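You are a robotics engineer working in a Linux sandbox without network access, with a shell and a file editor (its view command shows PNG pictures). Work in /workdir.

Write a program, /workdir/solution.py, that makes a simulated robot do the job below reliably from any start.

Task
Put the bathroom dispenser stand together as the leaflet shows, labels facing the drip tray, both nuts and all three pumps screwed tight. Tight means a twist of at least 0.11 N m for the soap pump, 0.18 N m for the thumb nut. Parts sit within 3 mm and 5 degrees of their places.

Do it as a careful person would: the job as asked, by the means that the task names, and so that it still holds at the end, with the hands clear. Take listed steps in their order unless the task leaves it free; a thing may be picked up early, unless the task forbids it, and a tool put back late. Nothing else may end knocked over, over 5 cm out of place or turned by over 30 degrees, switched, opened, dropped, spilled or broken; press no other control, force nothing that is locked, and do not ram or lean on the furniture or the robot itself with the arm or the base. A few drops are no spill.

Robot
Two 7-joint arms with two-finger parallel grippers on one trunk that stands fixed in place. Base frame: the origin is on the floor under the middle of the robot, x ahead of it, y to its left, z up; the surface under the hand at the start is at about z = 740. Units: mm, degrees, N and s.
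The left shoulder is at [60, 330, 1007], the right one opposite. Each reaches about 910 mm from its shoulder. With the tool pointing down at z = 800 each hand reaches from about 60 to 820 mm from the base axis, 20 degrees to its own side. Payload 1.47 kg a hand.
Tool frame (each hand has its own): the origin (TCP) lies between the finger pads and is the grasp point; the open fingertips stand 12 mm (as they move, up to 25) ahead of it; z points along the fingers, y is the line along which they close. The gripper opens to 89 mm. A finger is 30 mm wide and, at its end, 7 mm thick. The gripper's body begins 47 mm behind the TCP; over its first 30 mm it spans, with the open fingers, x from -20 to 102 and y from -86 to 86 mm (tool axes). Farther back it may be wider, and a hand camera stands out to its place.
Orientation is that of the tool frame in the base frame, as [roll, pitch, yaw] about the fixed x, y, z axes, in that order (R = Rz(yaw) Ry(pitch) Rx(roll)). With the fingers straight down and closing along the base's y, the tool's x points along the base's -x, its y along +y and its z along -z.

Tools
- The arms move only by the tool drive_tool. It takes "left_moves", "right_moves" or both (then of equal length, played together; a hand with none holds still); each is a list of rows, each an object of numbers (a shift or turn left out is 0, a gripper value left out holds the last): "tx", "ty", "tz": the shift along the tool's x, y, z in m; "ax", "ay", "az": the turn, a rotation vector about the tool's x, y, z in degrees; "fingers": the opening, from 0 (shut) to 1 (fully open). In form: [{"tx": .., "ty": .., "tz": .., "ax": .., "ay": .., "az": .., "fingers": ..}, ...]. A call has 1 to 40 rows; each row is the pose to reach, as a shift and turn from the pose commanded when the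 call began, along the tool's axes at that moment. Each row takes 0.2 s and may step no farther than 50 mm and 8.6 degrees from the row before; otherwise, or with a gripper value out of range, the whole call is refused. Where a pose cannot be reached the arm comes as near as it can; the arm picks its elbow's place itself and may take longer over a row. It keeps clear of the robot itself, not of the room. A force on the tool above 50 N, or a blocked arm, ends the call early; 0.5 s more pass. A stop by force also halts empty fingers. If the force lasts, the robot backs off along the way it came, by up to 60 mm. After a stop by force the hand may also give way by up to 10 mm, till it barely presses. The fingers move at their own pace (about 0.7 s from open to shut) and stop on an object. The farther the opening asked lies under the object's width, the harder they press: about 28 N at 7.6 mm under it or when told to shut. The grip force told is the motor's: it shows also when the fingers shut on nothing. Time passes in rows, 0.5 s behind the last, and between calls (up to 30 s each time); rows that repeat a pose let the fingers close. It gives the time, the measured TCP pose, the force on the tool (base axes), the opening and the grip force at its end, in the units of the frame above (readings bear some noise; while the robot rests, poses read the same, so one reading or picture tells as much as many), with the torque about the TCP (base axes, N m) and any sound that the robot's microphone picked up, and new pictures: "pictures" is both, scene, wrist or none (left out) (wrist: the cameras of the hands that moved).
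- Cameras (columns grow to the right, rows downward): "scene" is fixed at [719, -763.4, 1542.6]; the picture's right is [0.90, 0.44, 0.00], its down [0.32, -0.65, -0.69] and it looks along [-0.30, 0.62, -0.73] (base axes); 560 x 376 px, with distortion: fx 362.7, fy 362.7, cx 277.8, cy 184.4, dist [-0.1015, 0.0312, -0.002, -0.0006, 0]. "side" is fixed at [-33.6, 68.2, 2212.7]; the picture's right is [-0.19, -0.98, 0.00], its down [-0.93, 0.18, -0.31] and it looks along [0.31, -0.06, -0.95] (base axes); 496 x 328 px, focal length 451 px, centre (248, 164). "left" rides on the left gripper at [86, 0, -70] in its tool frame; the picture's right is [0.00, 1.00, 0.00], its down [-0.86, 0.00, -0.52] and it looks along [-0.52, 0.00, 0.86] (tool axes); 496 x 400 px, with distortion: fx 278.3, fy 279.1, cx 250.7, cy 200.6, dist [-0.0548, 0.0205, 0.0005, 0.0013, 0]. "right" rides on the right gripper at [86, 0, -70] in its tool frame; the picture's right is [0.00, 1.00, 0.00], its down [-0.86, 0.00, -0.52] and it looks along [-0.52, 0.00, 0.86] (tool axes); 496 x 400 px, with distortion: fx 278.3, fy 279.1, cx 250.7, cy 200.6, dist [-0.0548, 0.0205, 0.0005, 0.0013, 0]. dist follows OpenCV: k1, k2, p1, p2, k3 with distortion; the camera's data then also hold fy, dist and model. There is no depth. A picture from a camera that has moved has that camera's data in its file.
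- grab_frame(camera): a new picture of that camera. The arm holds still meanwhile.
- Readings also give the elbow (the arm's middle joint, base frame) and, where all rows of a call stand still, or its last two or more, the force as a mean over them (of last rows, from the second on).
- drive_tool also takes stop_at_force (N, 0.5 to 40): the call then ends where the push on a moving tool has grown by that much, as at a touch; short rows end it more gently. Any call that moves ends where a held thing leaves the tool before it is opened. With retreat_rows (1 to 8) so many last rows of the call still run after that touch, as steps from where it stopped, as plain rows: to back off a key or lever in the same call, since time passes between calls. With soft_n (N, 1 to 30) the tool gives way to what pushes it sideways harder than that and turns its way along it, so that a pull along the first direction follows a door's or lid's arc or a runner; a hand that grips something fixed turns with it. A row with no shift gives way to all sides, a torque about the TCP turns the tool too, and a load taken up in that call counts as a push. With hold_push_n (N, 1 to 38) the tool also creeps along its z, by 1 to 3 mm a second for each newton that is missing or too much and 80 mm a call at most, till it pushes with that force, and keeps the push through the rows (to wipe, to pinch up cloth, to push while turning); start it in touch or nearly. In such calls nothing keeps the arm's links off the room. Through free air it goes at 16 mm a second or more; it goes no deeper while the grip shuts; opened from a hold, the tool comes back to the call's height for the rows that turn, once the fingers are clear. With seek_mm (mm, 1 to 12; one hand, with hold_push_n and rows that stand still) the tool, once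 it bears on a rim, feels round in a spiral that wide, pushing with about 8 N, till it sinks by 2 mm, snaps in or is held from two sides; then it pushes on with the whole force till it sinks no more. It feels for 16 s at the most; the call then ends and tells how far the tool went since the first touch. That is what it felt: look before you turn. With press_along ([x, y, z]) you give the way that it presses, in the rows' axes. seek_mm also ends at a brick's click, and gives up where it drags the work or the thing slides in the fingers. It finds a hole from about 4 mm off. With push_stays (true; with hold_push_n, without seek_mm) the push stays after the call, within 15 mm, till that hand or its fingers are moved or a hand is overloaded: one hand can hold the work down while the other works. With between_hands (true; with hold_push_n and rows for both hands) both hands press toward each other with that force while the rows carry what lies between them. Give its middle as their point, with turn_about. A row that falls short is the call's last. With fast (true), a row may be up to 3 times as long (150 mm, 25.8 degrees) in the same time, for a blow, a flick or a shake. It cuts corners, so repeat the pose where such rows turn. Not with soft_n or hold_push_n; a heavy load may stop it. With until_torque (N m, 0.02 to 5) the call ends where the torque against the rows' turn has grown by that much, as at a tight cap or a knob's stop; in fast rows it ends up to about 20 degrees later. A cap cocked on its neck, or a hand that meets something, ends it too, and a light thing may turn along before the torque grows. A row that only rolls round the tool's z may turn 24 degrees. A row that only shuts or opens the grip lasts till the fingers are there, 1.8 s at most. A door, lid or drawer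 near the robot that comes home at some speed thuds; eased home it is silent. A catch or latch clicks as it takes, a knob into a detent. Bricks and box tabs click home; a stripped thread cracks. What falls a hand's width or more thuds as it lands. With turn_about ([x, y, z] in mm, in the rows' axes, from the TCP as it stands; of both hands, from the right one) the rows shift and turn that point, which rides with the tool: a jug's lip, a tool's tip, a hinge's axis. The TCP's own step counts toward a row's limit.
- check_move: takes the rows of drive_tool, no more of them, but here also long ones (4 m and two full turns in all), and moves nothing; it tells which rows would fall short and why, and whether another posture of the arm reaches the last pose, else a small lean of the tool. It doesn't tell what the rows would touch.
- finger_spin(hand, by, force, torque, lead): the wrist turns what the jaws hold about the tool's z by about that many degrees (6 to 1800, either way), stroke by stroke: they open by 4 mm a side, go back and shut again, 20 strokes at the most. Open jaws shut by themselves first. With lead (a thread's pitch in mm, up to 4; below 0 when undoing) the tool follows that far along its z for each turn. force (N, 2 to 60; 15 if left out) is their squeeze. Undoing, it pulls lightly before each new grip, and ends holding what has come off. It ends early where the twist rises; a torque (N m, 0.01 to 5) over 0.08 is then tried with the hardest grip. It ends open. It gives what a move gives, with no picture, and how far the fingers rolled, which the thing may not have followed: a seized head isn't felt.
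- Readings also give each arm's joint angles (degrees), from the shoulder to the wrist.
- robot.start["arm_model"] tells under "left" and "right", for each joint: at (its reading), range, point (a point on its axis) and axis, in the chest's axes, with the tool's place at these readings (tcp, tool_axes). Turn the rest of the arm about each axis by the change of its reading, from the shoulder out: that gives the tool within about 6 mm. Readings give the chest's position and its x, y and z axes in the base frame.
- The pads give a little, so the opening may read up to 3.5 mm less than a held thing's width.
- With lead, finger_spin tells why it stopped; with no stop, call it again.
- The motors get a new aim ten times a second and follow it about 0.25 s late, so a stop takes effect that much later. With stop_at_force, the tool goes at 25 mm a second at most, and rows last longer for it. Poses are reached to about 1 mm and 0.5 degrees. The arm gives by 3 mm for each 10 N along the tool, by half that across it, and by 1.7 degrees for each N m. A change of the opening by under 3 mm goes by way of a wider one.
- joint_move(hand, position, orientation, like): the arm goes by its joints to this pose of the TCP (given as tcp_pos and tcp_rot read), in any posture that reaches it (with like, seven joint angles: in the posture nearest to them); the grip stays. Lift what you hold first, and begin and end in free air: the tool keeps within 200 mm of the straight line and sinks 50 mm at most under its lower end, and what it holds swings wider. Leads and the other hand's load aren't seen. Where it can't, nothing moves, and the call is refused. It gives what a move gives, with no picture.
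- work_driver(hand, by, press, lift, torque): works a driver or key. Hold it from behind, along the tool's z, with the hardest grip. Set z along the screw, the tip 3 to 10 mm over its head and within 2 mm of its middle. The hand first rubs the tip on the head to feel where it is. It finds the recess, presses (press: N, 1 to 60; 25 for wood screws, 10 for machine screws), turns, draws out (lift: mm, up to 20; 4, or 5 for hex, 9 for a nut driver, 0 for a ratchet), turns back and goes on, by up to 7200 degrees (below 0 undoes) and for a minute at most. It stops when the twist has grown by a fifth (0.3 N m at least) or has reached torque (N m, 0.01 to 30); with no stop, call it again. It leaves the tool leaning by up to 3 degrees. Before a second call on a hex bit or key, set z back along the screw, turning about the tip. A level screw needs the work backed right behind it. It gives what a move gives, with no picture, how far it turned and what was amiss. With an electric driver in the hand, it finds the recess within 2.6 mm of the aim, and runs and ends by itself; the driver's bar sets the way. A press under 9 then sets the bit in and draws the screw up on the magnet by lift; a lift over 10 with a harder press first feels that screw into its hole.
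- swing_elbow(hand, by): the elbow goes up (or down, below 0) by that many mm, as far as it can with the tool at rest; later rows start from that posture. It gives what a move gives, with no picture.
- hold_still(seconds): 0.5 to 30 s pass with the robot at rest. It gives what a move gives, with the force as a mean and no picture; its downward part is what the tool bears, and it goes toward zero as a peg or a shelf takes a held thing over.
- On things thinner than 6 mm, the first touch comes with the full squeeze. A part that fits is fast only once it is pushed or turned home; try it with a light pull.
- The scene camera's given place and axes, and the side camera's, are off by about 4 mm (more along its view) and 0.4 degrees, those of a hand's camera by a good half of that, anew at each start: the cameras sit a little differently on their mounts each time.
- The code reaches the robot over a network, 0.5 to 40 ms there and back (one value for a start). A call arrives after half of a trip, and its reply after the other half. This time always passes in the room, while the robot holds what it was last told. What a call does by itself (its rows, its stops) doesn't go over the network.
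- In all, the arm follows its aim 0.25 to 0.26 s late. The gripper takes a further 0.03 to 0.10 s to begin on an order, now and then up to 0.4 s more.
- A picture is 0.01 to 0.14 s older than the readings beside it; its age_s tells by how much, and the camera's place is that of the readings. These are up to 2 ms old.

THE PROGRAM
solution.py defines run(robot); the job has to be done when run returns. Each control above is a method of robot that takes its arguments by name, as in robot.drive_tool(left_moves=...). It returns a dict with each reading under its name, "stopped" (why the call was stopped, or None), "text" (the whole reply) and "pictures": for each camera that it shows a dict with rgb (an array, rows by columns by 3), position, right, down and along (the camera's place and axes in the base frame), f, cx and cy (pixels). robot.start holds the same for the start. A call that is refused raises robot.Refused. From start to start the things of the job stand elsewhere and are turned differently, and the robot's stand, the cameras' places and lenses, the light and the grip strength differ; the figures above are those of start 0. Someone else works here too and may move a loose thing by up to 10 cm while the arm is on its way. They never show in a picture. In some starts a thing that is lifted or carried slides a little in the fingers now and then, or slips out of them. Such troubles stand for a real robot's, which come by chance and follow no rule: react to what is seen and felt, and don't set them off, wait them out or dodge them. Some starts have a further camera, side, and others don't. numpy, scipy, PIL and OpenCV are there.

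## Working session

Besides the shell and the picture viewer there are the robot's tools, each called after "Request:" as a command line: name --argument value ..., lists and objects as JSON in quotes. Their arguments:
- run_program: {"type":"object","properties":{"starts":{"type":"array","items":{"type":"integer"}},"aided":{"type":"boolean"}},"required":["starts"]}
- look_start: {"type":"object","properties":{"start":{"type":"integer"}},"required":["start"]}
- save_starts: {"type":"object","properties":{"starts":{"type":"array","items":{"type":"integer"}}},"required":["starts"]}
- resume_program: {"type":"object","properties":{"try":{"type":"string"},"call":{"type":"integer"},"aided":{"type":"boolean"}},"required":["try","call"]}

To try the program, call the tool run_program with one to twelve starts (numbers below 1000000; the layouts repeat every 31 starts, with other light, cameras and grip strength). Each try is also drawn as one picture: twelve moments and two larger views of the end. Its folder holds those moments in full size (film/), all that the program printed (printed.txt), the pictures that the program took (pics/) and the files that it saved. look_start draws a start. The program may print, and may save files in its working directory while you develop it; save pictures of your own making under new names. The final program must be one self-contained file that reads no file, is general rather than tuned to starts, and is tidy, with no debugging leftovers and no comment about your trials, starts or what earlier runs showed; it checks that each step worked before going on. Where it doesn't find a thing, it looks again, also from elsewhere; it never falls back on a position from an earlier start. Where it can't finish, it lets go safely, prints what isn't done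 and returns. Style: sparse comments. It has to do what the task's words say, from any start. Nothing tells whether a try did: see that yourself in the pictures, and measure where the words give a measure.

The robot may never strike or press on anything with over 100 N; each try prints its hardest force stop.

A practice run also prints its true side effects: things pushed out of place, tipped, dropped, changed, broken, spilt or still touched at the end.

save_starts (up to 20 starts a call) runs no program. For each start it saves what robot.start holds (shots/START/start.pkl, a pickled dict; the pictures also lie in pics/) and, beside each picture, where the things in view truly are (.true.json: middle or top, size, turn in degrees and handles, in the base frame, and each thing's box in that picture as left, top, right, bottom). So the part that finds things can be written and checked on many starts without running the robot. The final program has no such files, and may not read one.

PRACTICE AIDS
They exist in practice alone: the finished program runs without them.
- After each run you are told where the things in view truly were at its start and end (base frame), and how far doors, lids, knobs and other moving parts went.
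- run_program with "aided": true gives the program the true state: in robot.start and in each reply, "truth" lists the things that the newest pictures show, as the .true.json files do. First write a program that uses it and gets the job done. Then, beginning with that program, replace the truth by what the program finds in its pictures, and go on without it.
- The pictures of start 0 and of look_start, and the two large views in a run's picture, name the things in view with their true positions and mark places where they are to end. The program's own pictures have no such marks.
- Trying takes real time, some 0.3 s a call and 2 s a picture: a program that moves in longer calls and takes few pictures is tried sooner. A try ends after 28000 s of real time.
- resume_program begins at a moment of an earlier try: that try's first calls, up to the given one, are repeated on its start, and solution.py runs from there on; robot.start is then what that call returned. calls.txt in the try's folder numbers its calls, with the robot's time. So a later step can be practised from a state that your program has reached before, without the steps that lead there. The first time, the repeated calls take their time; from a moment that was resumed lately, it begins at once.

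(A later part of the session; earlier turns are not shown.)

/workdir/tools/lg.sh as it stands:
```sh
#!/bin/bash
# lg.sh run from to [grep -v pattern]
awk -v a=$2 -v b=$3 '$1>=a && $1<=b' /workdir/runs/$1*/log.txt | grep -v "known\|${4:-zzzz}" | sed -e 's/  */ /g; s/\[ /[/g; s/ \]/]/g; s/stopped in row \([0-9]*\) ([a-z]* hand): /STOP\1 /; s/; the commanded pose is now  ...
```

Request:
run_program --starts '[172,165,155,158,160,161,164,168]' --aided true

```text
start 172: the program ran to its end; ended at 1257 s after 661 calls; force stops 0; side effects: none; picture: runs/032_start172/film.png
truly, at the start (base frame, mm): dispenser stand middle [406.0, 2.0, 803.0], turned -116.0 degrees; shampoo bottle middle [636.0, 72.0, 798.0], turned 42.0 degrees; conditioner bottle middle [423.0, 288.0, 798.0], turned 27.0 degrees; body wash bottle middle [468.0, 388.0, 798.0], turned 138.0 degrees; lock bar middle [608.0, 275.0, 757.0], turned -105.0 degrees; drip tray middle [445.0, -342.0, 748.0], turned -84.0 degrees; soap pump middle [767.0, -411.0, 758.0], turned -130.0 degrees; soap pump middle [323.0, -129.0, 759.0], turned -44.0 degrees; soap pump middle [645.0, -84.0, 752.0], turned 164.0 degrees; thumb nut middle [379.0, -283.0, 749.0], turned -127.0 degrees; thumb nut middle [579.0, -161.0, 749.0], turned 177.0 degrees; bar rest middle [608.0, 275.0, 747.0], turned -105.0 degrees; pump holder middle [582.0, -310.0, 779.0], turned -90.0 degrees
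truly, at the end (base frame, mm): dispenser stand middle [406.0, 2.0, 803.0], turned -116.0 degrees; shampoo bottle middle [456.0, 54.0, 810.0], turned -116.0 degrees; conditioner bottle middle [426.0, -8.0, 810.0], turned -116.0 degrees; body wash bottle middle [397.0, -71.0, 810.0], turned -116.0 degrees; lock bar middle [426.0, -8.0, 851.0], turned -116.0 degrees; drip tray middle [379.0, 15.0, 760.0], turned -116.0 degrees; soap pump middle [388.0, -66.0, 845.0], turned -116.0 degrees; soap pump middle [447.0, 59.0, 845.0], turned -116.0 degrees; soap pump middle [417.0, -4.0, 845.0], turned -116.0 degrees; thumb nut middle [371.0, -121.0, 863.0], turned -144.0 degrees; thumb nut middle [481.0, 105.0, 863.0], turned -171.0 degrees
the drip tray does not sit in its place
the soap pump did not stay on its thread
g0:88 i35:69 r71:20 i85:64 i111:39 i135:36 i158:42 i184:27 f201:162 f306:127 f387:118 f465:170 f551:53 r573:38 f588:168 t1256 cpu260

start 165: the program ran to its end; ended at 1351 s after 642 calls; force stops 0; side effects: none; picture: runs/032_start165/film.png
truly, at the start (base frame, mm): dispenser stand middle [656.0, -60.0, 803.0], turned -179.0 degrees; shampoo bottle middle [503.0, 246.0, 798.0], turned 173.0 degrees; conditioner bottle middle [432.0, 99.0, 798.0], turned 164.0 degrees; body wash bottle middle [646.0, 49.0, 798.0], turned 130.0 degrees; lock bar middle [606.0, 306.0, 757.0], turned -89.0 degrees; drip tray middle [401.0, -498.0, 748.0], turned -142.0 degrees; soap pump middle [340.0, -325.0, 752.0], turned -8.0 degrees; soap pump middle [627.0, -635.0, 752.0], turned 121.0 degrees; soap pump middle [534.0, -407.0, 770.0], turned 110.0 degrees; thumb nut middle [451.0, -179.0, 749.0], turned 65.0 degrees; thumb nut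 middle [378.0, -273.0, 749.0], turned -90.0 degrees; pump holder middle [563.0, -363.0, 779.0], turned -89.0 degrees
truly, at the end (base frame, mm): dispenser stand middle [593.0, -118.0, 803.0], turned 159.0 degrees; shampoo bottle middle [651.0, -163.0, 810.0], turned 159.0 degrees; conditioner bottle middle [585.0, -139.0, 810.0], turned 159.0 degrees; body wash bottle middle [520.0, -114.0, 810.0], turned 159.0 degrees; lock bar middle [585.0, -139.0, 851.0], turned 159.0 degrees; drip tray middle [603.0, -90.0, 760.0], turned -21.0 degrees; soap pump middle [589.0, -129.0, 845.0], turned 158.0 degrees; soap pump middle [524.0, -105.0, 845.0], turned 158.0 degrees; soap pump middle [654.0, -154.0, 845.0], turned 160.0 degrees; thumb nut middle [703.0, -183.0, 863.0], turned 20.0 degrees; thumb nut middle [467.0, -94.0, 863.0], turned -103.0 degrees
the fingers did not get to the drip tray
g0:84 d32:180 i102:13 r109:28 i123:56 i141:33 i163:33 i183:44 i208:37 f233:137 f315:117 f384:183 f472:193 f558:188 t1351 cpu300

start 155: the program ran to its end; ended at 1376 s after 678 calls; force stops 0; side effects: none; picture: runs/032_start155/film.png
truly, at the start (base frame, mm): dispenser stand middle [570.0, -117.0, 803.0], turned -164.0 degrees; shampoo bottle middle [448.0, 69.0, 798.0], turned 142.0 degrees; conditioner bottle middle [325.0, 187.0, 798.0], turned 67.0 degrees; body wash bottle middle [322.0, 4.0, 798.0], turned 33.0 degrees; lock bar middle [442.0, 298.0, 757.0], turned -71.0 degrees; drip tray middle [405.0, -347.0, 748.0], turned -100.0 degrees; soap pump middle [386.0, -110.0, 758.0], turned -139.0 degrees; soap pump middle [451.0, -365.0, 752.0], turned -16.0 degrees; soap pump middle [692.0, -329.0, 758.0], turned -159.0 degrees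; thumb nut middle [389.0, -489.0, 749.0], turned -35.0 degrees; thumb nut middle [746.0, -365.0, 749.0], turned 141.0 degrees; pump holder middle [532.0, -360.0, 779.0], turned -90.0 degrees; bar rest middle [442.0, 298.0, 747.0], turned -71.0 degrees
truly, at the end (base frame, mm): dispenser stand middle [570.0, -117.0, 803.0], turned -164.0 degrees; shampoo bottle middle [643.0, -119.0, 810.0], turned -165.0 degrees; conditioner bottle middle [576.0, -138.0, 810.0], turned -164.0 degrees; body wash bottle middle [509.0, -157.0, 810.0], turned -164.0 degrees; lock bar middle [576.0, -138.0, 851.0], turned -165.0 degrees; drip tray middle [563.0, -89.0, 760.0], turned -164.0 degrees; soap pump middle [573.0, -128.0, 845.0], turned -165.0 degrees; soap pump middle [505.0, -147.0, 845.0], turned -161.0 degrees; soap pump middle [641.0, -110.0, 845.0], turned -164.0 degrees; thumb nut middle [455.0, -172.0, 863.0], turned -11.0 degrees; thumb nut middle [698.0, -104.0, 863.0], turned 132.0 degrees
the drip tray does not sit in its place
the fingers missed the drip tray
g0:90 i35:66 r68:23 i82:47 r89:18 i103:66 i127:45 i155:95 i197:30 f217:155 f315:149 f413:166 f493:186 f574:209 t1376 cpu301

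start 158: the program ran to its end; ended at 1139 s after 628 calls; force stops 0; side effects: none; picture: runs/032_start158/film.png
truly, at the start (base frame, mm): dispenser stand middle [614.0, 59.0, 803.0], turned -87.0 degrees; shampoo bottle middle [593.0, 261.0, 798.0], turned -12.0 degrees; conditioner bottle middle [449.0, 213.0, 798.0], turned 42.0 degrees; body wash bottle middle [454.0, 87.0, 798.0], turned -162.0 degrees; lock bar middle [655.0, 413.0, 757.0], turned -91.0 degrees; drip tray middle [520.0, -320.0, 748.0], turned -99.0 degrees; soap pump middle [804.0, 244.0, 759.0], turned -91.0 degrees; soap pump middle [714.0, -19.0, 758.0], turned 77.0 degrees; soap pump middle [574.0, -379.0, 752.0], turned -7.0 degrees; thumb nut middle [498.0, -24.0, 749.0], turned 34.0 degrees; thumb nut middle [817.0, -226.0, 749.0], turned -93.0 degrees; bar rest middle [655.0, 413.0, 747.0], turned -91.0 degrees
truly, at the end (base frame, mm): dispenser stand middle [614.0, 59.0, 803.0], turned -87.0 degrees; shampoo bottle middle [631.0, 129.0, 810.0], turned -87.0 degrees; conditioner bottle middle [636.0, 60.0, 810.0], turned -88.0 degrees; body wash bottle middle [639.0, -10.0, 810.0], turned -87.0 degrees; lock bar middle [636.0, 59.0, 851.0], turned -87.0 degrees; drip tray middle [583.0, 56.0, 760.0], turned -87.0 degrees; soap pump middle [626.0, 60.0, 845.0], turned -89.0 degrees; soap pump middle [621.0, 129.0, 845.0], turned -87.0 degrees; soap pump middle [629.0, -11.0, 845.0], turned -87.0 degrees; thumb nut middle [630.0, 186.0, 863.0], turned 12.0 degrees; thumb nut middle [642.0, -66.0, 863.0], turned -170.0 degrees
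g0:90 i35:40 i53:34 i75:37 i102:30 i121:30 f141:124 f217:149 f309:179 f420:185 f528:207 t1139 cpu217

start 160: the program ran to its end; ended at 1125 s after 624 calls; force stops 0; side effects: none; picture: runs/032_start160/film.png
truly, at the start (base frame, mm): dispenser stand middle [691.0, -44.0, 803.0], turned 171.0 degrees; shampoo bottle middle [394.0, 516.0, 798.0], turned 73.0 degrees; conditioner bottle middle [441.0, 386.0, 798.0], turned 60.0 degrees; body wash bottle middle [471.0, 160.0, 798.0], turned 43.0 degrees; lock bar middle [582.0, 271.0, 757.0], turned -104.0 degrees; drip tray middle [391.0, -378.0, 748.0], turned -132.0 degrees; soap pump middle [285.0, -324.0, 758.0], turned 134.0 degrees; soap pump middle [356.0, -241.0, 758.0], turned 19.0 degrees; soap pump middle [516.0, -426.0, 758.0], turned -47.0 degrees; thumb nut middle [504.0, -353.0, 749.0], turned -78.0 degrees; thumb nut middle [368.0, -78.0, 749.0], turned 91.0 degrees; pump holder middle [582.0, -310.0, 779.0], turned -90.0 degrees; bar rest middle [582.0, 271.0, 747.0], turned -104.0 degrees
truly, at the end (base frame, mm): dispenser stand middle [581.0, -87.0, 803.0], turned 161.0 degrees; shampoo bottle middle [640.0, -131.0, 810.0], turned 161.0 degrees; conditioner bottle middle [574.0, -109.0, 810.0], turned 160.0 degrees; body wash bottle middle [508.0, -85.0, 810.0], turned 161.0 degrees; lock bar middle [575.0, -107.0, 851.0], turned 161.0 degrees; drip tray middle [592.0, -58.0, 760.0], turned -19.0 degrees; soap pump middle [511.0, -76.0, 845.0], turned 161.0 degrees; soap pump middle [643.0, -122.0, 845.0], turned 161.0 degrees; soap pump middle [577.0, -99.0, 845.0], turned 160.0 degrees; thumb nut middle [693.0, -149.0, 863.0], turned -122.0 degrees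; thumb nut middle [455.0, -67.0, 863.0], turned 51.0 degrees
g0:86 d33:37 i51:32 i74:48 i102:33 i124:41 i148:38 f173:184 f295:117 f368:129 f453:169 f535:185 t1125 cpu212

start 161: the simulator could not run this start; take another

start 164: the program ran to its end; ended at 1233 s after 648 calls; force stops 0; side effects: none; picture: runs/032_start164/film.png
truly, at the start (base frame, mm): dispenser stand middle [662.0, -130.0, 803.0], turned 176.0 degrees; shampoo bottle middle [602.0, 333.0, 798.0], turned -125.0 degrees; conditioner bottle middle [518.0, 217.0, 798.0], turned 173.0 degrees; body wash bottle middle [653.0, 75.0, 798.0], turned 113.0 degrees; lock bar middle [706.0, 261.0, 757.0], turned -96.0 degrees; drip tray middle [449.0, -346.0, 748.0], turned -101.0 degrees; soap pump middle [614.0, -391.0, 763.0], turned -68.0 degrees; soap pump middle [462.0, -137.0, 758.0], turned 124.0 degrees; soap pump middle [535.0, -443.0, 758.0], turned -117.0 degrees; thumb nut middle [823.0, -338.0, 749.0], turned -163.0 degrees; thumb nut middle [415.0, -143.0, 749.0], turned -77.0 degrees; pump holder middle [682.0, -360.0, 779.0], turned -90.0 degrees
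truly, at the end (base frame, mm): dispenser stand middle [564.0, -101.0, 803.0], turned 169.0 degrees; shampoo bottle middle [629.0, -136.0, 810.0], turned 169.0 degrees; conditioner bottle middle [560.0, -123.0, 810.0], turned 169.0 degrees; body wash bottle middle [491.0, -110.0, 810.0], turned 169.0 degrees; lock bar middle [561.0, -123.0, 851.0], turned 169.0 degrees; drip tray middle [570.0, -71.0, 760.0], turned -11.0 degrees; soap pump middle [562.0, -113.0, 845.0], turned 168.0 degrees; soap pump middle [631.0, -126.0, 845.0], turned 169.0 degrees; soap pump middle [493.0, -99.0, 845.0], turned 169.0 degrees; thumb nut middle [684.0, -146.0, 863.0], turned -166.0 degrees; thumb nut middle [436.0, -99.0, 863.0], turned -138.0 degrees
g0:88 d33:86 i70:67 i106:37 i129:29 i148:33 i172:30 f192:160 f291:150 f391:129 f472:210 f560:193 t1233 cpu223

start 168: the program ran to its end; ended at 1108 s after 607 calls; force stops 0; side effects: none; picture: runs/032_start168/film.png
truly, at the start (base frame, mm): dispenser stand middle [518.0, 25.0, 803.0], turned -149.0 degrees; shampoo bottle middle [525.0, 349.0, 798.0], turned 11.0 degrees; conditioner bottle middle [497.0, 436.0, 798.0], turned 91.0 degrees; body wash bottle middle [761.0, 88.0, 798.0], turned 126.0 degrees; lock bar middle [605.0, 302.0, 757.0], turned -91.0 degrees; drip tray middle [476.0, -202.0, 748.0], turned -92.0 degrees; soap pump middle [721.0, -282.0, 758.0], turned -47.0 degrees; soap pump middle [496.0, -369.0, 758.0], turned 164.0 degrees; soap pump middle [572.0, -251.0, 758.0], turned 4.0 degrees; thumb nut middle [852.0, -296.0, 749.0], turned 108.0 degrees; thumb nut middle [415.0, -166.0, 749.0], turned -15.0 degrees; bar rest middle [605.0, 302.0, 747.0], turned -91.0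 degrees
truly, at the end (base frame, mm): dispenser stand middle [518.0, 25.0, 803.0], turned -149.0 degrees; shampoo bottle middle [588.0, 42.0, 810.0], turned -149.0 degrees; conditioner bottle middle [529.0, 6.0, 810.0], turned -150.0 degrees; body wash bottle middle [468.0, -30.0, 810.0], turned -150.0 degrees; lock bar middle [529.0, 6.0, 851.0], turned -149.0 degrees; drip tray middle [502.0, 51.0, 760.0], turned -149.0 degrees; soap pump middle [523.0, 15.0, 845.0], turned -149.0 degrees; soap pump middle [463.0, -21.0, 845.0], turned -150.0 degrees; soap pump middle [583.0, 51.0, 845.0], turned -148.0 degrees; thumb nut middle [421.0, -58.0, 863.0], turned 148.0 degrees; thumb nut middle [637.0, 70.0, 863.0], turned -38.0 degrees
g0:91 i35:35 i53:42 i78:35 i102:36 i121:27 f138:150 f236:158 f335:128 f418:187 f518:183 t1108 cpu221
```

```bash
cd /workdir; W=200 tools/lg.sh 032_start172 35 72 "look\|zzz" | cut -c1-200
```

```text
 35 88.0 = get_bearings cpu83
 35 88.0 mounts [[2.46, -0.91, -0.5, -0.03, -0.0, -0.05], [0.42, 1.76, -0.69, 0.09, 0.07, -0.06]] [[273.4971999671241, 778.1173961013625], [-461.26894601087315, 419.4563735305435]]
 35 88.0 draw_stand_near
 35 88.0 = draw_stand_near 
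 35 88.0 install drip tray [444.7 -341.8 747.8] yaw96.3 | true [445.0, -342.0, 748.0] -84.0 0 err[-0.3 0.2 -0.2]
 35 88.0 bring soap pump [324.2 -130 759.8] yaw-44.5 tilt104.6 | true [323.0, -129.0, 759.0] -44.0 103 err[1.2 -1 0.8]
 35 88.0 = plan_step soap pump [324.2 -130 759.8] yaw-44.5 tilt104.6 | true [323.0, -129.0, 759.0] -44.0 103 err[1.2 -1 0.8] cpu6
 36 101.9 > r swing0 {'by': 300} @[363.3 25.8 916.3] q[14 4 45 124 -29 57 -74] F[0 0.2 0.6] T[-0.01, 0.0, 0.03] w0.2 right hand out of reach, approached as far as the arm can: row 1
 37 103.9 > r d7 [-4.2 -176.3 70.3 -8.9 5.4 -34.9] @[299.2 -142 852.4] q[25 -31 22 169 0 31 -142] F[0 -0.1 -0.1] T[-0.02, -0.02, 0.0] w45.5
 38 103.9 support 0.65 
 38 103.9 = confirm True soap pump [323.3 -130.3 760.5] yaw-40.5 tilt105.1 | true [323.0, -129.0, 759.0] -44.0 103 err[0.3 -1.3 1.5] 
 38 103.9 take soap pump [323.3 -130.3 760.5] yaw-40.5 tilt105.1 | true [323.0, -129.0, 759.0] -44.0 103 err[0.3 -1.3 1.5] pick(right w31.6 at[-19.9 5.3 70] z[1 -0.3 0] lift[0 0 45])
 39 108.6 > r d3 [18.6 1.8 67.2 -1.6 -0.5 -0.3] {f6} @[297.6 -142.4 783.8] q[11 -15 32 172 -12 9 -132] F[-0.1 0 0.2] T[0.02, 0.01, -0.01] w45.5
 40 109.4 > r d1 [-0.3 0.6 6.4 0 0 0] {f6} @[300.1 -142 777.2] q[5 -12 37 172 -16 7 -129] F[-0.1 1.1 -0.6] T[0.01, 0.0, -0.01] w45.5
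 41 110.9 > r d1 [0 0 0 0 0 0] @[300 -141.9 777.3] q[5 -12 37 172 -16 7 -129] F[0.8 -0.7 0.3] T[0.01, -0.01, 0.0] w32.0
 42 113.2 > r d2 [-11.7 -0.6 -43.4 0 0 0] {f14} @[301.4 -140.9 820.5] q[23 -24 22 171 -3 20 -140] F[0.5 0.1 0.4] T[-0.04, 0.01, 0.02] w32.0
 42 113.2 = take soap pump [324.7 -129.3 803.7] yaw-40.5 tilt105.1 | true [323.0, -129.0, 759.0] -44.0 103 err[1.7 -0.3 44.7] 
 42 113.2 put soap pump [324.7 -129.3 803.7] yaw-40.5 tilt105.1 | true [323.0, -129.0, 759.0] -44.0 103 err[1.7 -0.3 44.7] grasp([-19.9 5.3 70] z[0.97, -0.26, -0.0]) place([513.5 -139.7 770.1] base=No
 43 118.6 > r d23 [-210.5 49.1 57.2 19.8 0.6 94] @[513.1 -66.7 819.9] q[10 27 26 110 -29 54 -37] F[0.4 0 -0.9] T[-0.04, -0.02, 0.01] w32.0
 44 118.6 = in_hand True soap pump [523 -90 801.5] yaw-137.6 tilt100.1 | true [524.0, -90.0, 801.0] -141.0 100 err[-1 0 0.5] [0.6 -0.3 2.2] 
 45 119.7 > r d1 [0.5 0.5 2.1 0.9 -1.9 -0.1] @[512.9 -67.5 818.7] q[12 28 26 107 -29 58 -36] F[0.1 -1.1 -0.6] T[0.0, 0.02, -0.02] w32.0
 45 119.7 lower 4 False
 46 122.8 > r d15 [13.7 -2 55.5 0 0 0] {f6} @[512.5 -66.4 777.2] q[13 33 24 108 -32 54 -34] F[-0.1 0 1.5] T[0.02, 0.0, -0.04] w32.0 STOP13  changed by as much as was asked; the commanded pose now lies
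 46 122.8 = lower True 
 47 123.7 > r d1 [0 0 0 0 0 0] @[512.4 -66.4 777.3] q[13 32 24 108 -32 53 -34] F[-0.3 -0.1 0.2] T[0.0, 0.01, 0.04] w39.5
 48 124.8 > r d3 [-2.3 -1.1 -59.9 0 0 0] @[510.5 -54.8 838.4] q[12 27 27 105 -28 60 -37] F[-0.4 0.1 -1.5] T[0.0, 0.01, 0.01] w39.5
 48 124.8 = put soap pump [522.4 -90.8 757.7] yaw-135.6 tilt102.0 | true [524.0, -90.0, 801.0] -141.0 100 err[-1.6 -0.8 -43.3] 
 49 124.8 support 0.60 
 49 124.8 = confirm True soap pump [522.9 -90.9 758.3] yaw-148.1 tilt100.6 | true [524.0, -91.0, 758.0] -146.0 102 err[-1.1 0.1 0.3] 
 49 124.8 = bring soap pump [522.9 -90.9 758.3] yaw-148.1 tilt100.6 | true [524.0, -91.0, 758.0] -146.0 102 err[-1.1 0.1 0.3] cpu8
 49 124.8 bring drip tray [444.7 -341.8 747.8] yaw96.3 | true [445.0, -342.0, 748.0] -84.0 0 err[-0.3 0.2 -0.2]
 49 124.8 = plan_step drip tray [444.7 -341.8 747.8] yaw96.3 | true [445.0, -342.0, 748.0] -84.0 0 err[-0.3 0.2 -0.2] 
 50 128.6 > r d9 [-282 -66.3 57.1 1.2 14.3 -6.1] @[445.8 -343.8 847.1] q[-20 -5 18 144 4 40 -101] F[0.7 0 -0.1] T[-0.02, 0.0, 0.0] w47.6
 51 128.6 support 0.57 
 51 128.6 = confirm True drip tray [444.2 -341.7 747.8] yaw96.1 | true [445.0, -342.0, 748.0] -84.0 0 err[-0.8 0.3 -0.2] 
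 51 128.6 support 0.51 
 51 128.6 = confirm True thumb nut [378.8 -282.3 748.7] yaw-0.0 | true [379.0, -283.0, 749.0] -127.0 0 err[-0.2 0.7 -0.3] 
 51 128.6 take drip tray [444.2 -341.7 747.8] yaw96.1 | true [445.0, -342.0, 748.0] -84.0 0 err[-0.8 0.3 -0.2] pick(right w34 at[0 0 32.4] z[0 0 -1] lift[0 0 45])
 52 132.9 > r d3 [0.1 -0.4 70 0 0 0.2] {f6} @[444.6 -341.9 777.2] q[-20 6 17 147 -3 27 -96] F[0.7 0.2 0.2] T[0.01, 0.01, -0.02] w47.6
 53 133.6 > r d1 [0.2 -0.4 4.8 0 0 0] {f6} @[444.6 -342.1 772] q[-20 7 17 147 -4 26 -96] F[-0.7 0.2 -0.5] T[0.01, -0.01, 0.0] w47.6
 54 134.7 > r d1 [0 0 0 0 0 0] @[445.5 -341.6 772] q[-20 7 17 147 -4 26 -96] F[0.3 -1 1.1] T[0.02, -0.03, -0.01] w33.9
 55 137.1 > r d2 [0 0 -45 0 0 0] {f14} @[444.5 -341.6 817.2] q[-20 -1 18 146 1 35 -99] F[0 -0.5 -0.9] T[-0.04, -0.04, -0.02] w33.9
 55 137.1 = take drip tray [443.1 -341.8 793] yaw96.1 tilt0.1 | true [445.0, -342.0, 748.0] -84.0 0 err[-1.9 0.2 45] 
 55 137.1 put drip tray [443.1 -341.8 793] yaw96.1 tilt0.1 | true [445.0, -342.0, 748.0] -84.0 0 err[-1.9 0.2 45] grasp([0 0 32.4] z[0.0, 0.0, -1.0]) place([377.9 14.9 752] base=stand)
 56 141.2 > r d16 [361.4 -27.7 -14.8 0 0 31.8] @[376.3 13.4 832.1] q[0 16 48 128 -17 43 -5] F[0 -1.5 -1] T[0.01, 0.03, 0.01] w33.9
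 57 141.2 = in_hand True drip tray [375 11.1 808.1] yaw64.2 tilt0.9 | true [404.0, 72.0, 805.0] -115.0 2 err[-29 -60.9 3.1] [-2.7 -0.1 -0.6] 
 57 141.2 = check_stand 
 58 143.8 > r d1 [3 0.1 4.7 -0.1 -0.5 -0.2] @[378.4 16.1 828] q[1 17 47 127 -19 43 -3] F[0.4 -0.4 -0.8] T[-0.03, 0.04, -0.04] w33.9
 58 143.8 lower 8 False
 59 145.5 > r d2 [0.2 0 28 0 0 0] {f6} @[378.5 16.5 799.9] q[4 21 44 127 -24 40 0] F[-0.6 -0.2 -0.7] T[-0.05, -0.01, 0.02] w33.9
 60 146.2 > r d1 [0.9 0.1 0.1 0 -0.4 -0.1] {f6} @[379.7 16.9 800.1] q[4 22 44 126 -24 40 -1] F[-1 -0.5 -0.5] T[-0.03, 0.01, 0.0] w33.9
 61 146.9 > r d1 [0.3 -0.5 0.2 -0.3 0 0.4] {f6} @[379.3 18 799.9] q[5 22 44 126 -24 41 0] F[-0.1 -0.6 -1] T[-0.02, 0.02, -0.04] w33.9
 62 147.7 > r d1 [-1.1 0.4 4.7 0.2 0.4 -0.3] {f6} @[378.3 16.3 795.5] q[4 22 43 127 -24 39 0] F[-0.5 -0.2 -0.7] T[-0.02, -0.02, 0.01] w33.9
 63 148.4 > r d1 [1.1 0.2 0.6 0 0 0] {f6} @[380 17.9 794.3] q[5 23 43 127 -25 39 1] F[-0.4 -0.6 -1] T[0.01, 0.0, 0.01] w33.9
 64 149.1 > r d1 [-0.5 -0.4 -0.3 0 0 0] {f6} @[378.9 17.3 795.3] q[5 22 43 127 -24 39 1] F[-0.2 -0.8 -0.6] T[-0.01, 0.01, -0.02] w33.9
 65 150.4 > r d7 [0.2 0 25.6 0 0 0] {f6} @[379.7 18.7 791] q[5 23 43 127 -25 38 1] F[-0.4 -0.7 1.6] T[0.02, -0.09, -0.04] w33.9 STOP4  changed by as much as was asked; the commanded pose now lies on t
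 65 150.4 = lower True 
 66 151.3 > r d1 [0 0 0 0 0 0] @[378.1 17.9 790.8] q[5 23 43 127 -25 39 1] F[-1.9 1.5 -0.1] T[0.0, 0.04, 0.03] w41.6
 67 152.5 > r d3 [0.5 0.1 -60 0 0 0] @[379.3 19 850.8] q[0 15 48 125 -15 46 -6] F[-0.5 0.4 0.2] T[0.03, 0.01, 0.01] w42.1
 67 152.5 = put drip tray [377.9 14.9 759.8] yaw64.3 | true [404.0, 72.0, 805.0] -115.0 2 err[-26.1 -57.1 -45.2] cpu2
 67 152.5 = bring drip tray [377.9 14.9 759.8] yaw64.3 | true [404.0, 72.0, 805.0] -115.0 2 err[-26.1 -57.1 -45.2] cpu4
 67 152.5 make_sure drip tray [377.9 14.9 759.8] yaw64.3 | true [404.0, 72.0, 805.0] -115.0 2 err[-26.1 -57.1 -45.2] does not sit in its place
 69 154.0 > r swing0 {'by': 300} @[379.1 19.1 851.5] q[34 10 14 125 -4 45 -14] F[1.2 -0.3 1.2] T[-0.01, 0.0, 0.01] w42.1 right hand out of reach, approached as far as the arm can: row 1
 70 157.4 > r d14 [-5.8 24.5 -44.7 12.7 -12.6 93.9] @[398.1 2 895.7] q[32 10 6 116 16 61 60] F[0.4 0.5 0.1] T[-0.02, 0.04, -0.01] w0.1
 71 157.4 settle_upright 0.28 drip tray [378.9 12.4 761.5] yaw67.2 | true [407.0, 76.0, 764.0] -114.0 2 err[-28.1 -63.6 -2.5]
 71 157.4 evidence 136.48 
 71 157.4 fit 0.44 drip tray [379 12.6 760.2] yaw66.4 tilt3.0 | true [407.0, 76.0, 764.0] -114.0 2 err[-28 -63.4 -3.8]
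 71 157.4 evidence 186.66 
 71 157.4 in_seat False 
 71 157.4 !! make_sure the drip tray does not sit in its place
 71 157.4 !! install the drip tray does not sit in its place
 71 157.4 recover
 71 157.4 review
 71 157.4 measure_stand
 72 159.5 > r d3 [51.8 -2.3 -44.4 0 -5 0] @[455.8 -27.2 922.9] q[27 16 3 104 18 72 53] F[-0.2 -0.3 0.3] T[-0.01, 0.0, 0.0] w0.1
```

```bash
cd /workdir; W=200 tools/lg.sh 032_start155 35 92 "look\|support\|best_fit\|> [lr] " | cut -c1-200; echo ----; W=200 tools/lg.sh 032_start165 102 110 "look\|support\|best_fit"
```

```text
 35 89.7 = get_bearings cpu86
 35 89.7 mounts [[0.12, 0.32, -2.04, 0.04, 0.36, -0.05], [0.54, -0.04, 1.29, -0.05, 0.02, -0.11]] [[251.5538665949172, 758.1938908778595], [-501.8202598073846, 437.7203187476279]]
 35 89.7 draw_stand_near
 35 89.7 = draw_stand_near 
 35 89.7 install drip tray [403.2 -347 747.8] yaw79.8 | true [405.0, -347.0, 748.0] -100.0 0 err[-1.8 0 -0.2]
 35 89.7 bring drip tray [403.2 -347 747.8] yaw79.8 | true [405.0, -347.0, 748.0] -100.0 0 err[-1.8 0 -0.2]
 35 89.7 = plan_step drip tray [403.2 -347 747.8] yaw79.8 | true [405.0, -347.0, 748.0] -100.0 0 err[-1.8 0 -0.2] 
 37 101.0 = confirm True drip tray [403.8 -347.1 747.8] yaw79.9 | true [405.0, -347.0, 748.0] -100.0 0 err[-1.2 -0.1 -0.2] 
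 37 101.0 = confirm True thumb nut [389.4 -488.6 748.7] yaw-0.0 | true [389.0, -489.0, 749.0] -35.0 0 err[0.4 0.4 -0.3] 
 37 101.0 take drip tray [403.8 -347.1 747.8] yaw79.9 | true [405.0, -347.0, 748.0] -100.0 0 err[-1.2 -0.1 -0.2] pick(right w34 at[0 0 32.4] z[0 0 -1] lift[0 0 45])
 41 110.7 = take drip tray [401.3 -345.6 791.6] yaw79.9 | true [405.0, -347.0, 748.0] -100.0 0 err[-3.7 1.4 43.6] 
 41 110.7 put drip tray [401.3 -345.6 791.6] yaw79.9 | true [405.0, -347.0, 748.0] -100.0 0 err[-3.7 1.4 43.6] grasp([0 0 32.4] z[0.0, 0.0, -1.0]) place([561.8 -86.4 752] base=stand)
 43 114.7 = in_hand True drip tray [561.2 -84.8 809] yaw15.9 tilt0.3 | true [561.0, -85.0, 809.0] -164.0 0 err[0.2 0.2 0] [0.5 -0.1 -1.9] 
 43 114.7 = check_stand 
 44 115.9 lower 8 False
 51 122.5 = lower False 
 53 123.5 = in_hand True drip tray [562.8 -86.4 804.3] yaw15.9 tilt0.2 | true [563.0, -87.0, 804.0] -164.0 0 err[-0.2 0.6 0.3] [0.5 -0.2 -1.9] 
 53 123.5 = check_stand 
 53 123.5 lower 8 True
 62 148.6 = lower True 
 65 152.3 = put drip tray [561.8 -86.4 759.8] yaw15.6 | true [563.0, -87.0, 804.0] -164.0 0 err[-1.2 0.6 -44.2] 
 65 152.3 = bring drip tray [561.8 -86.4 759.8] yaw15.6 | true [563.0, -87.0, 804.0] -164.0 0 err[-1.2 0.6 -44.2] cpu3
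 65 152.3 make_sure drip tray [561.8 -86.4 759.8] yaw15.6 | true [563.0, -87.0, 804.0] -164.0 0 err[-1.2 0.6 -44.2] does not sit in its place
 68 155.5 settle_upright 0.58 drip tray [560.9 -80.8 763.2] yaw14.6 | true [561.0, -80.0, 763.0] -166.0 9 err[-0.1 -0.8 0.2]
 68 155.5 evidence 366.60 
 68 155.5 fit 0.78 drip tray [560.5 -79.4 763.2] yaw13.8 tilt10.3 | true [561.0, -80.0, 763.0] -166.0 9 err[-0.5 0.6 0.2]
 68 155.5 evidence 529.00 
 68 155.5 in_seat False 
 68 155.5 !! make_sure the drip tray does not sit in its place
 68 155.5 !! install the drip tray does not sit in its place
 68 155.5 recover
 68 155.5 review
 68 155.5 measure_stand
 74 164.1 fit 0.66 stand [569.8 -116.8 803] yaw-164.4 | true [570.0, -117.0, 803.0] -164.0 0 err[-0.2 0.2 0]
 74 164.1 = measure_stand 
 74 164.1 = review 
 74 164.1 hunt drip tray None
 74 164.1 inspect drip tray None 200
 82 178.3 = spot 2.21 drip tray [560.2 -80.1 763] yaw13.8 tilt7.7 | true [561.0, -80.0, 763.0] -166.0 9 err[-0.8 -0.1 0] cpu28
 82 178.3 = inspect True drip tray [560.2 -80.1 763] yaw13.8 tilt7.7 | true [561.0, -80.0, 763.0] -166.0 9 err[-0.8 -0.1 0] cpu28
 82 178.3 = hunt drip tray [560.2 -80.1 763] yaw13.8 tilt7.7 | true [561.0, -80.0, 763.0] -166.0 9 err[-0.8 -0.1 0] cpu28
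 82 178.3 = recover cpu29
 82 178.3 draw_stand_near
 82 178.3 = draw_stand_near 
 82 178.3 install drip tray [560.2 -80.1 763] yaw13.8 tilt7.7 | true [561.0, -80.0, 763.0] -166.0 9 err[-0.8 -0.1 0]
 82 178.3 bring drip tray [560.2 -80.1 763] yaw13.8 tilt7.7 | true [561.0, -80.0, 763.0] -166.0 9 err[-0.8 -0.1 0]
 82 178.3 = plan_step drip tray [560.2 -80.1 763] yaw13.8 tilt7.7 | true [561.0, -80.0, 763.0] -166.0 9 err[-0.8 -0.1 0] 
 84 208.5 = confirm True drip tray [560.3 -80 762.8] yaw13.8 tilt8.0 | true [561.0, -80.0, 763.0] -166.0 9 err[-0.7 0 -0.2] cpu8
 84 208.5 take drip tray [560.3 -80 762.8] yaw13.8 tilt8.0 | true [561.0, -80.0, 763.0] -166.0 9 err[-0.7 0 -0.2] pick(right w34 at[-25 0 34.4] z[0 0 -1] lift[0 0 45])
 89 225.0 !! take the fingers missed the drip tray
 89 225.0 !! bring the fingers missed the drip tray
 89 225.0 !! install the fingers missed the drip tray
 89 225.0 recover
 89 225.0 review
 89 225.0 measure_stand
----
 102 264.6 fit 0.70 stand [592.9 -118 803] yaw159.4 | true [593.0, -118.0, 803.0] 159.0 0 err[-0.1 0 0]
 102 264.6 = measure_stand 
 102 264.6 = draw_stand_near cpu63
 102 264.6 install drip tray [400.8 -498.4 747.8] yaw37.7 | true [401.0, -498.0, 748.0] -142.0 0 err[-0.2 -0.4 -0.2]
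 102 264.6 bring drip tray [400.8 -498.4 747.8] yaw37.7 | true [401.0, -498.0, 748.0] -142.0 0 err[-0.2 -0.4 -0.2]
 102 264.6 = plan_step drip tray [400.8 -498.4 747.8] yaw37.7 | true [401.0, -498.0, 748.0] -142.0 0 err[-0.2 -0.4 -0.2] 
 103 269.3 > r d15 [238.5 355.9 254.5 -28 -32.1 78.8] @[402.5 -498.4 843.4] q[-8 -5 -18 145 -2 40 117] F[0.5 -0.8 -0.2] T[-0.03, -0.01, 0.01] w47.9
 104 270.0 > r d1 [0 0 0 0 0 0] @[402.7 -498.2 843.7] q[-8 -5 -18 145 -2 40 117] F[0.1 0 0.1] T[-0.02, -0.01, -0.04] w47.9
 105 270.0 = confirm True drip tray [400.2 -497.7 747.8] yaw38.1 | true [401.0, -498.0, 748.0] -142.0 0 err[-0.8 0.3 -0.2] 
 105 270.0 take drip tray [400.2 -497.7 747.8] yaw38.1 | true [401.0, -498.0, 748.0] -142.0 0 err[-0.8 0.3 -0.2] pick(right w34 at[0 0 32.4] z[0 0 -1] lift[0 0 45])
 106 271.5 > r d1 [1.6 2 -3.7 0.1 0.6 0] @[400.6 -497.6 847.3] q[-8 -6 -18 145 -3 41 118] F[0.4 0.2 0.1] T[-0.03, 0.04, -0.02] w47.9
 107 275.1 > r d3 [0 0 70 0 0 0] {f6} @[400.8 -497.9 779] q[-8 5 -18 148 3 28 114] F[0.1 0.9 0.9] T[-0.03, -0.05, 0.0] w47.9 STOP3  changed by as much as was asked; the commanded pose now lies on the 
 108 275.9 > r d1 [0 0 0 0 0 0] @[400.9 -498 779] q[-8 5 -18 148 3 28 114] F[0.7 -0.7 0] T[-0.01, -0.01, 0.01] w47.9
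 109 277.2 > r d3 [0.7 0.4 -68.4 -0.1 -0.3 -0.1] @[399.6 -497.2 847.4] q[-8 -7 -18 146 -3 40 118] F[0 -0.7 0.5] T[0.0, -0.04, -0.02] w47.9
 109 277.2 !! take the fingers did not get to the drip tray
 109 277.2 !! bring the fingers did not get to the drip tray
 109 277.2 !! install the fingers did not get to the drip tray
 109 277.2 recover
 109 277.2 review
 109 277.2 measure_stand
 110 280.1 > r d11 [-334.3 159.6 -76.8 -4 -20.6 -21.7] @[565.2 -165.7 924.8] q[12 5 2 123 23 39 118] F[0.2 -0.5 0.4] T[-0.01, 0.03, 0.02] w0.0
```

```bash
cd /workdir; W=230 tools/lg.sh 032_start155 42 66 "look\|support\|best_fit\|in_hand\|check_stand" ; W=200 tools/lg.sh 032_start155 84 89 "look\|support\|best_fit"; W=200 tools/lg.sh 032_start155 96 104 "look\|support\|best_fit\|> [lr]"
```

```text
 42 114.7 > r d16 [284.4 110.4 -17.8 0 0 64.3] @[560.7 -85.1 831.7] q[-2 29 32 106 -20 50 23] F[-1.2 -0.1 0.5] T[0.04, 0.04, 0.01] w33.9
 44 115.9 > r d1 [-0.4 0.4 6 0 -0.2 0.4] @[560.3 -86.5 825.8] q[-2 30 31 106 -20 50 24] F[0.5 -0.3 -0.5] T[-0.02, -0.04, -0.01] w33.9
 44 115.9 lower 8 False
 45 117.5 > r d2 [0.1 0 28 0 0 0] {f6} @[561.2 -87.8 798.1] q[-1 33 30 106 -22 47 25] F[0.2 0 -0.4] T[0.01, 0.0, 0.02] w33.9
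 46 118.3 > r d1 [0.3 -0.7 -0.3 0 0 0] {f6} @[561.6 -86.4 797.8] q[0 33 30 106 -22 47 25] F[-0.3 -0.2 -1] T[-0.01, -0.01, 0.03] w33.9
 47 119.1 > r d1 [-0.3 0.7 5.3 0 0 0] {f6} @[561.2 -87.6 793] q[0 33 29 106 -22 46 25] F[0.1 -0.1 0.4] T[0.01, 0.02, 0.03] w33.9
 48 119.8 > r d1 [0.3 -0.6 -0.3 0 0 0] {f6} @[561.4 -85.6 793.7] q[0 34 29 106 -22 47 25] F[1 0.3 -0.4] T[-0.03, -0.01, 0.01] w33.9
 49 120.6 > r d1 [-0.2 0.7 0.2 0 0 0] {f6} @[560.8 -87.2 793.6] q[0 33 29 106 -22 46 25] F[0.1 -1.1 -1.1] T[0.02, 0.02, 0.02] w33.9
 50 121.3 > r d1 [0.5 -0.3 0.1 0 0 0] {f6} @[561.8 -86.8 793.3] q[0 34 29 106 -22 46 25] F[0.2 -0.1 -1.6] T[-0.01, -0.01, 0.0] w33.9
 51 122.5 > r d7 [0.1 0 24.8 0 0 0] {f6} @[561.8 -86.4 790.8] q[0 34 29 106 -22 46 25] F[-0.9 -0.1 -0.3] T[0.02, 0.0, 0.01] w33.9 STOP3  changed by as much as was asked; the commanded pose now lies on the row's line, as far along 
 51 122.5 = lower False 
 52 123.5 > r d2 [-0.7 0.2 -35.7 0.1 0.2 -0.2] @[562.4 -86.7 827] q[-1 30 31 106 -20 50 23] F[0.1 0.1 -0.4] T[0.04, 0.01, 0.0] w33.9
 53 123.5 lower 8 True
 54 125.8 > r d2 [0.1 0.1 28 0 0.1 -0.1] {f6} @[561.8 -87.1 796.7] q[0 33 29 106 -21 46 24] F[-0.4 -0.1 0.2] T[0.01, 0.01, 0.0] w33.9
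 55 126.5 > r d1 [-0.2 -0.3 -1.4 0 0 0] {f6} @[560.8 -87.8 798.6] q[0 32 29 107 -21 46 24] F[0.4 -0.5 0.2] T[-0.02, 0.01, 0.02] w33.9
 56 127.3 > r d1 [0.6 -0.6 0.1 0 0 0] {f6} @[561.4 -86.1 798.9] q[0 32 29 106 -21 46 24] F[-0.4 -0.5 -0.4] T[0.0, -0.02, -0.03] w33.9
 57 128.0 > r d1 [-0.1 0.4 0.3 0 0 0] {f6} @[561.3 -86.3 798.8] q[0 32 29 106 -21 46 24] F[0.4 -0.2 -0.9] T[0.06, -0.01, 0.0] w33.9
 58 128.8 > r d1 [-0.3 0.5 6 0 0 0] {f6} @[560.9 -87.8 794] q[0 33 29 107 -22 46 24] F[0.5 -0.8 -0.7] T[0.0, -0.02, -0.02] w33.9
 59 129.6 > r d1 [0.6 -0.6 0.4 0 0 0] {f6} @[561.3 -85.6 792.9] q[0 33 29 106 -22 46 25] F[-0.7 0.5 -0.6] T[-0.01, 0.0, -0.01] w33.9
 60 130.3 > r d1 [-0.1 0.8 -0.4 0 0 0] {f6} @[561.9 -86.4 794] q[0 33 29 106 -22 46 24] F[0.5 -0.2 -0.8] T[0.01, 0.0, 0.02] w33.9
 61 131.5 > r d7 [0 0 25.5 0 0 0] {f6} @[562.1 -86.3 790.7] q[0 33 28 106 -22 45 25] F[-0.5 -0.1 -0.2] T[-0.02, 0.0, 0.0] w33.9 STOP3  changed by as much as was asked; the commanded pose now lies on the row's line, as far along as
 62 148.6 > r d2 [0 0 0 0 0 0] {'hp': 9, 'seek_mm': 4, '} @[558.3 -79.7 787.1] q[1 33 28 107 -20 44 26] F[1.9 -2.1 8.4] T[0.01, 0.0, 0.02] w33.9 the right tool went since the first touch: [-3.9, 6.4, -3.5]
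 62 148.6 = lower True 
 63 150.4 > r d1 [0 0 0 0 0 0] @[557.5 -78.8 787] q[1 33 28 107 -20 44 26] F[0.2 2.3 -0.3] T[0.06, 0.05, 0.02] w41.6
 64 151.6 > r d3 [0.1 -1.3 -60 0 0 0] @[554.6 -80.2 842.8] q[0 27 30 107 -16 50 24] F[0.6 -0.7 0.2] T[0.02, -0.02, -0.03] w42.0
 65 152.3 > r d1 [0 0 0 0 0 0] @[554.5 -80 842.8] q[0 27 30 106 -16 50 24] F[0.6 0.5 -0.2] T[-0.02, -0.01, 0.02] w42.0
 65 152.3 = put drip tray [561.8 -86.4 759.8] yaw15.6 | true [563.0, -87.0, 804.0] -164.0 0 err[-1.2 0.6 -44.2] 
 65 152.3 = bring drip tray [561.8 -86.4 759.8] yaw15.6 | true [563.0, -87.0, 804.0] -164.0 0 err[-1.2 0.6 -44.2] cpu3
 65 152.3 make_sure drip tray [561.8 -86.4 759.8] yaw15.6 | true [563.0, -87.0, 804.0] -164.0 0 err[-1.2 0.6 -44.2] does not sit in its place
 84 208.5 = confirm True drip tray [560.3 -80 762.8] yaw13.8 tilt8.0 | true [561.0, -80.0, 763.0] -166.0 9 err[-0.7 0 -0.2] cpu8
 84 208.5 take drip tray [560.3 -80 762.8] yaw13.8 tilt8.0 | true [561.0, -80.0, 763.0] -166.0 9 err[-0.7 0 -0.2] pick(right w34 at[-25 0 34.4] z[0 0 -1] lift[0 0 45])
 85 220.0 > r d3 [0.2 0.4 70.1 0.3 -0.1 0] {f6} @[538.2 -89.9 794.2] q[7 27 18 114 -1 40 10] F[-1.3 0.4 3.7] T[-0.09, 0.0, -0.03] w47.5
 86 221.1 > r d1 [-0.9 0 4.8 0 0 0] {f6} @[538 -89.7 794.1] q[7 27 18 114 -1 40 11] F[-0.8 -0.6 1.4] T[-0.02, 0.02, -0.01] w47.5 STOP1  changed by as much as was asked; the commanded pose now lies on 
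 87 222.6 > r d1 [0 0 0 0 0 0] @[538.1 -89.9 793.8] q[7 27 18 114 -1 40 11] F[0.5 0 -1.1] T[0.02, -0.03, -0.01] w0.0
 88 223.8 > r d1 [0 0 0 0 0 0] @[538.4 -90 794.3] q[7 27 18 114 -1 40 11] F[0.1 0.3 0.9] T[0.01, -0.02, -0.05] w47.4
 89 225.0 > r d3 [-0.9 1 -70.3 0.6 0.1 -0.2] @[540 -100.9 864.9] q[4 19 20 112 3 49 7] F[-0.4 0.1 0.3] T[-0.03, 0.03, -0.01] w47.4
 89 225.0 !! take the fingers missed the drip tray
 89 225.0 !! bring the fingers missed the drip tray
 89 225.0 !! install the fingers missed the drip tray
 89 225.0 recover
 89 225.0 review
 89 225.0 measure_stand
 103 243.1 = spot 2.61 drip tray [562.3 -88.1 759.9] yaw-164.3 | true [563.0, -89.0, 760.0] -164.0 0 err[-0.7 0.9 -0.1] cpu36
 103 243.1 = inspect True drip tray [562.3 -88.1 759.9] yaw-164.3 | true [563.0, -89.0, 760.0] -164.0 0 err[-0.7 0.9 -0.1] cpu38
 103 243.1 = hunt drip tray [562.3 -88.1 759.9] yaw-164.3 | true [563.0, -89.0, 760.0] -164.0 0 err[-0.7 0.9 -0.1] cpu38
 103 243.1 = recover cpu39
 103 243.1 draw_stand_near
 103 243.1 = draw_stand_near 
 103 243.1 install drip tray [562.3 -88.1 759.9] yaw-164.3 | true [563.0, -89.0, 760.0] -164.0 0 err[-0.7 0.9 -0.1]
 103 243.1 = install drip tray [562.3 -88.1 759.8] yaw-164.3 | true [563.0, -89.0, 760.0] -164.0 0 err[-0.7 0.9 -0.2] 
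 103 243.1 install shampoo [448.4 69.2 798.5] yaw-38.1 | true [448.0, 69.0, 798.0] 142.0 0 err[0.4 0.2 0.5]
 103 243.1 bring shampoo [448.4 69.2 798.5] yaw-38.1 | true [448.0, 69.0, 798.0] 142.0 0 err[0.4 0.2 0.5]
 103 243.1 read_label shampoo [448.4 69.2 798.5] yaw-38.1 | true [448.0, 69.0, 798.0] 142.0 0 err[0.4 0.2 0.5]
```

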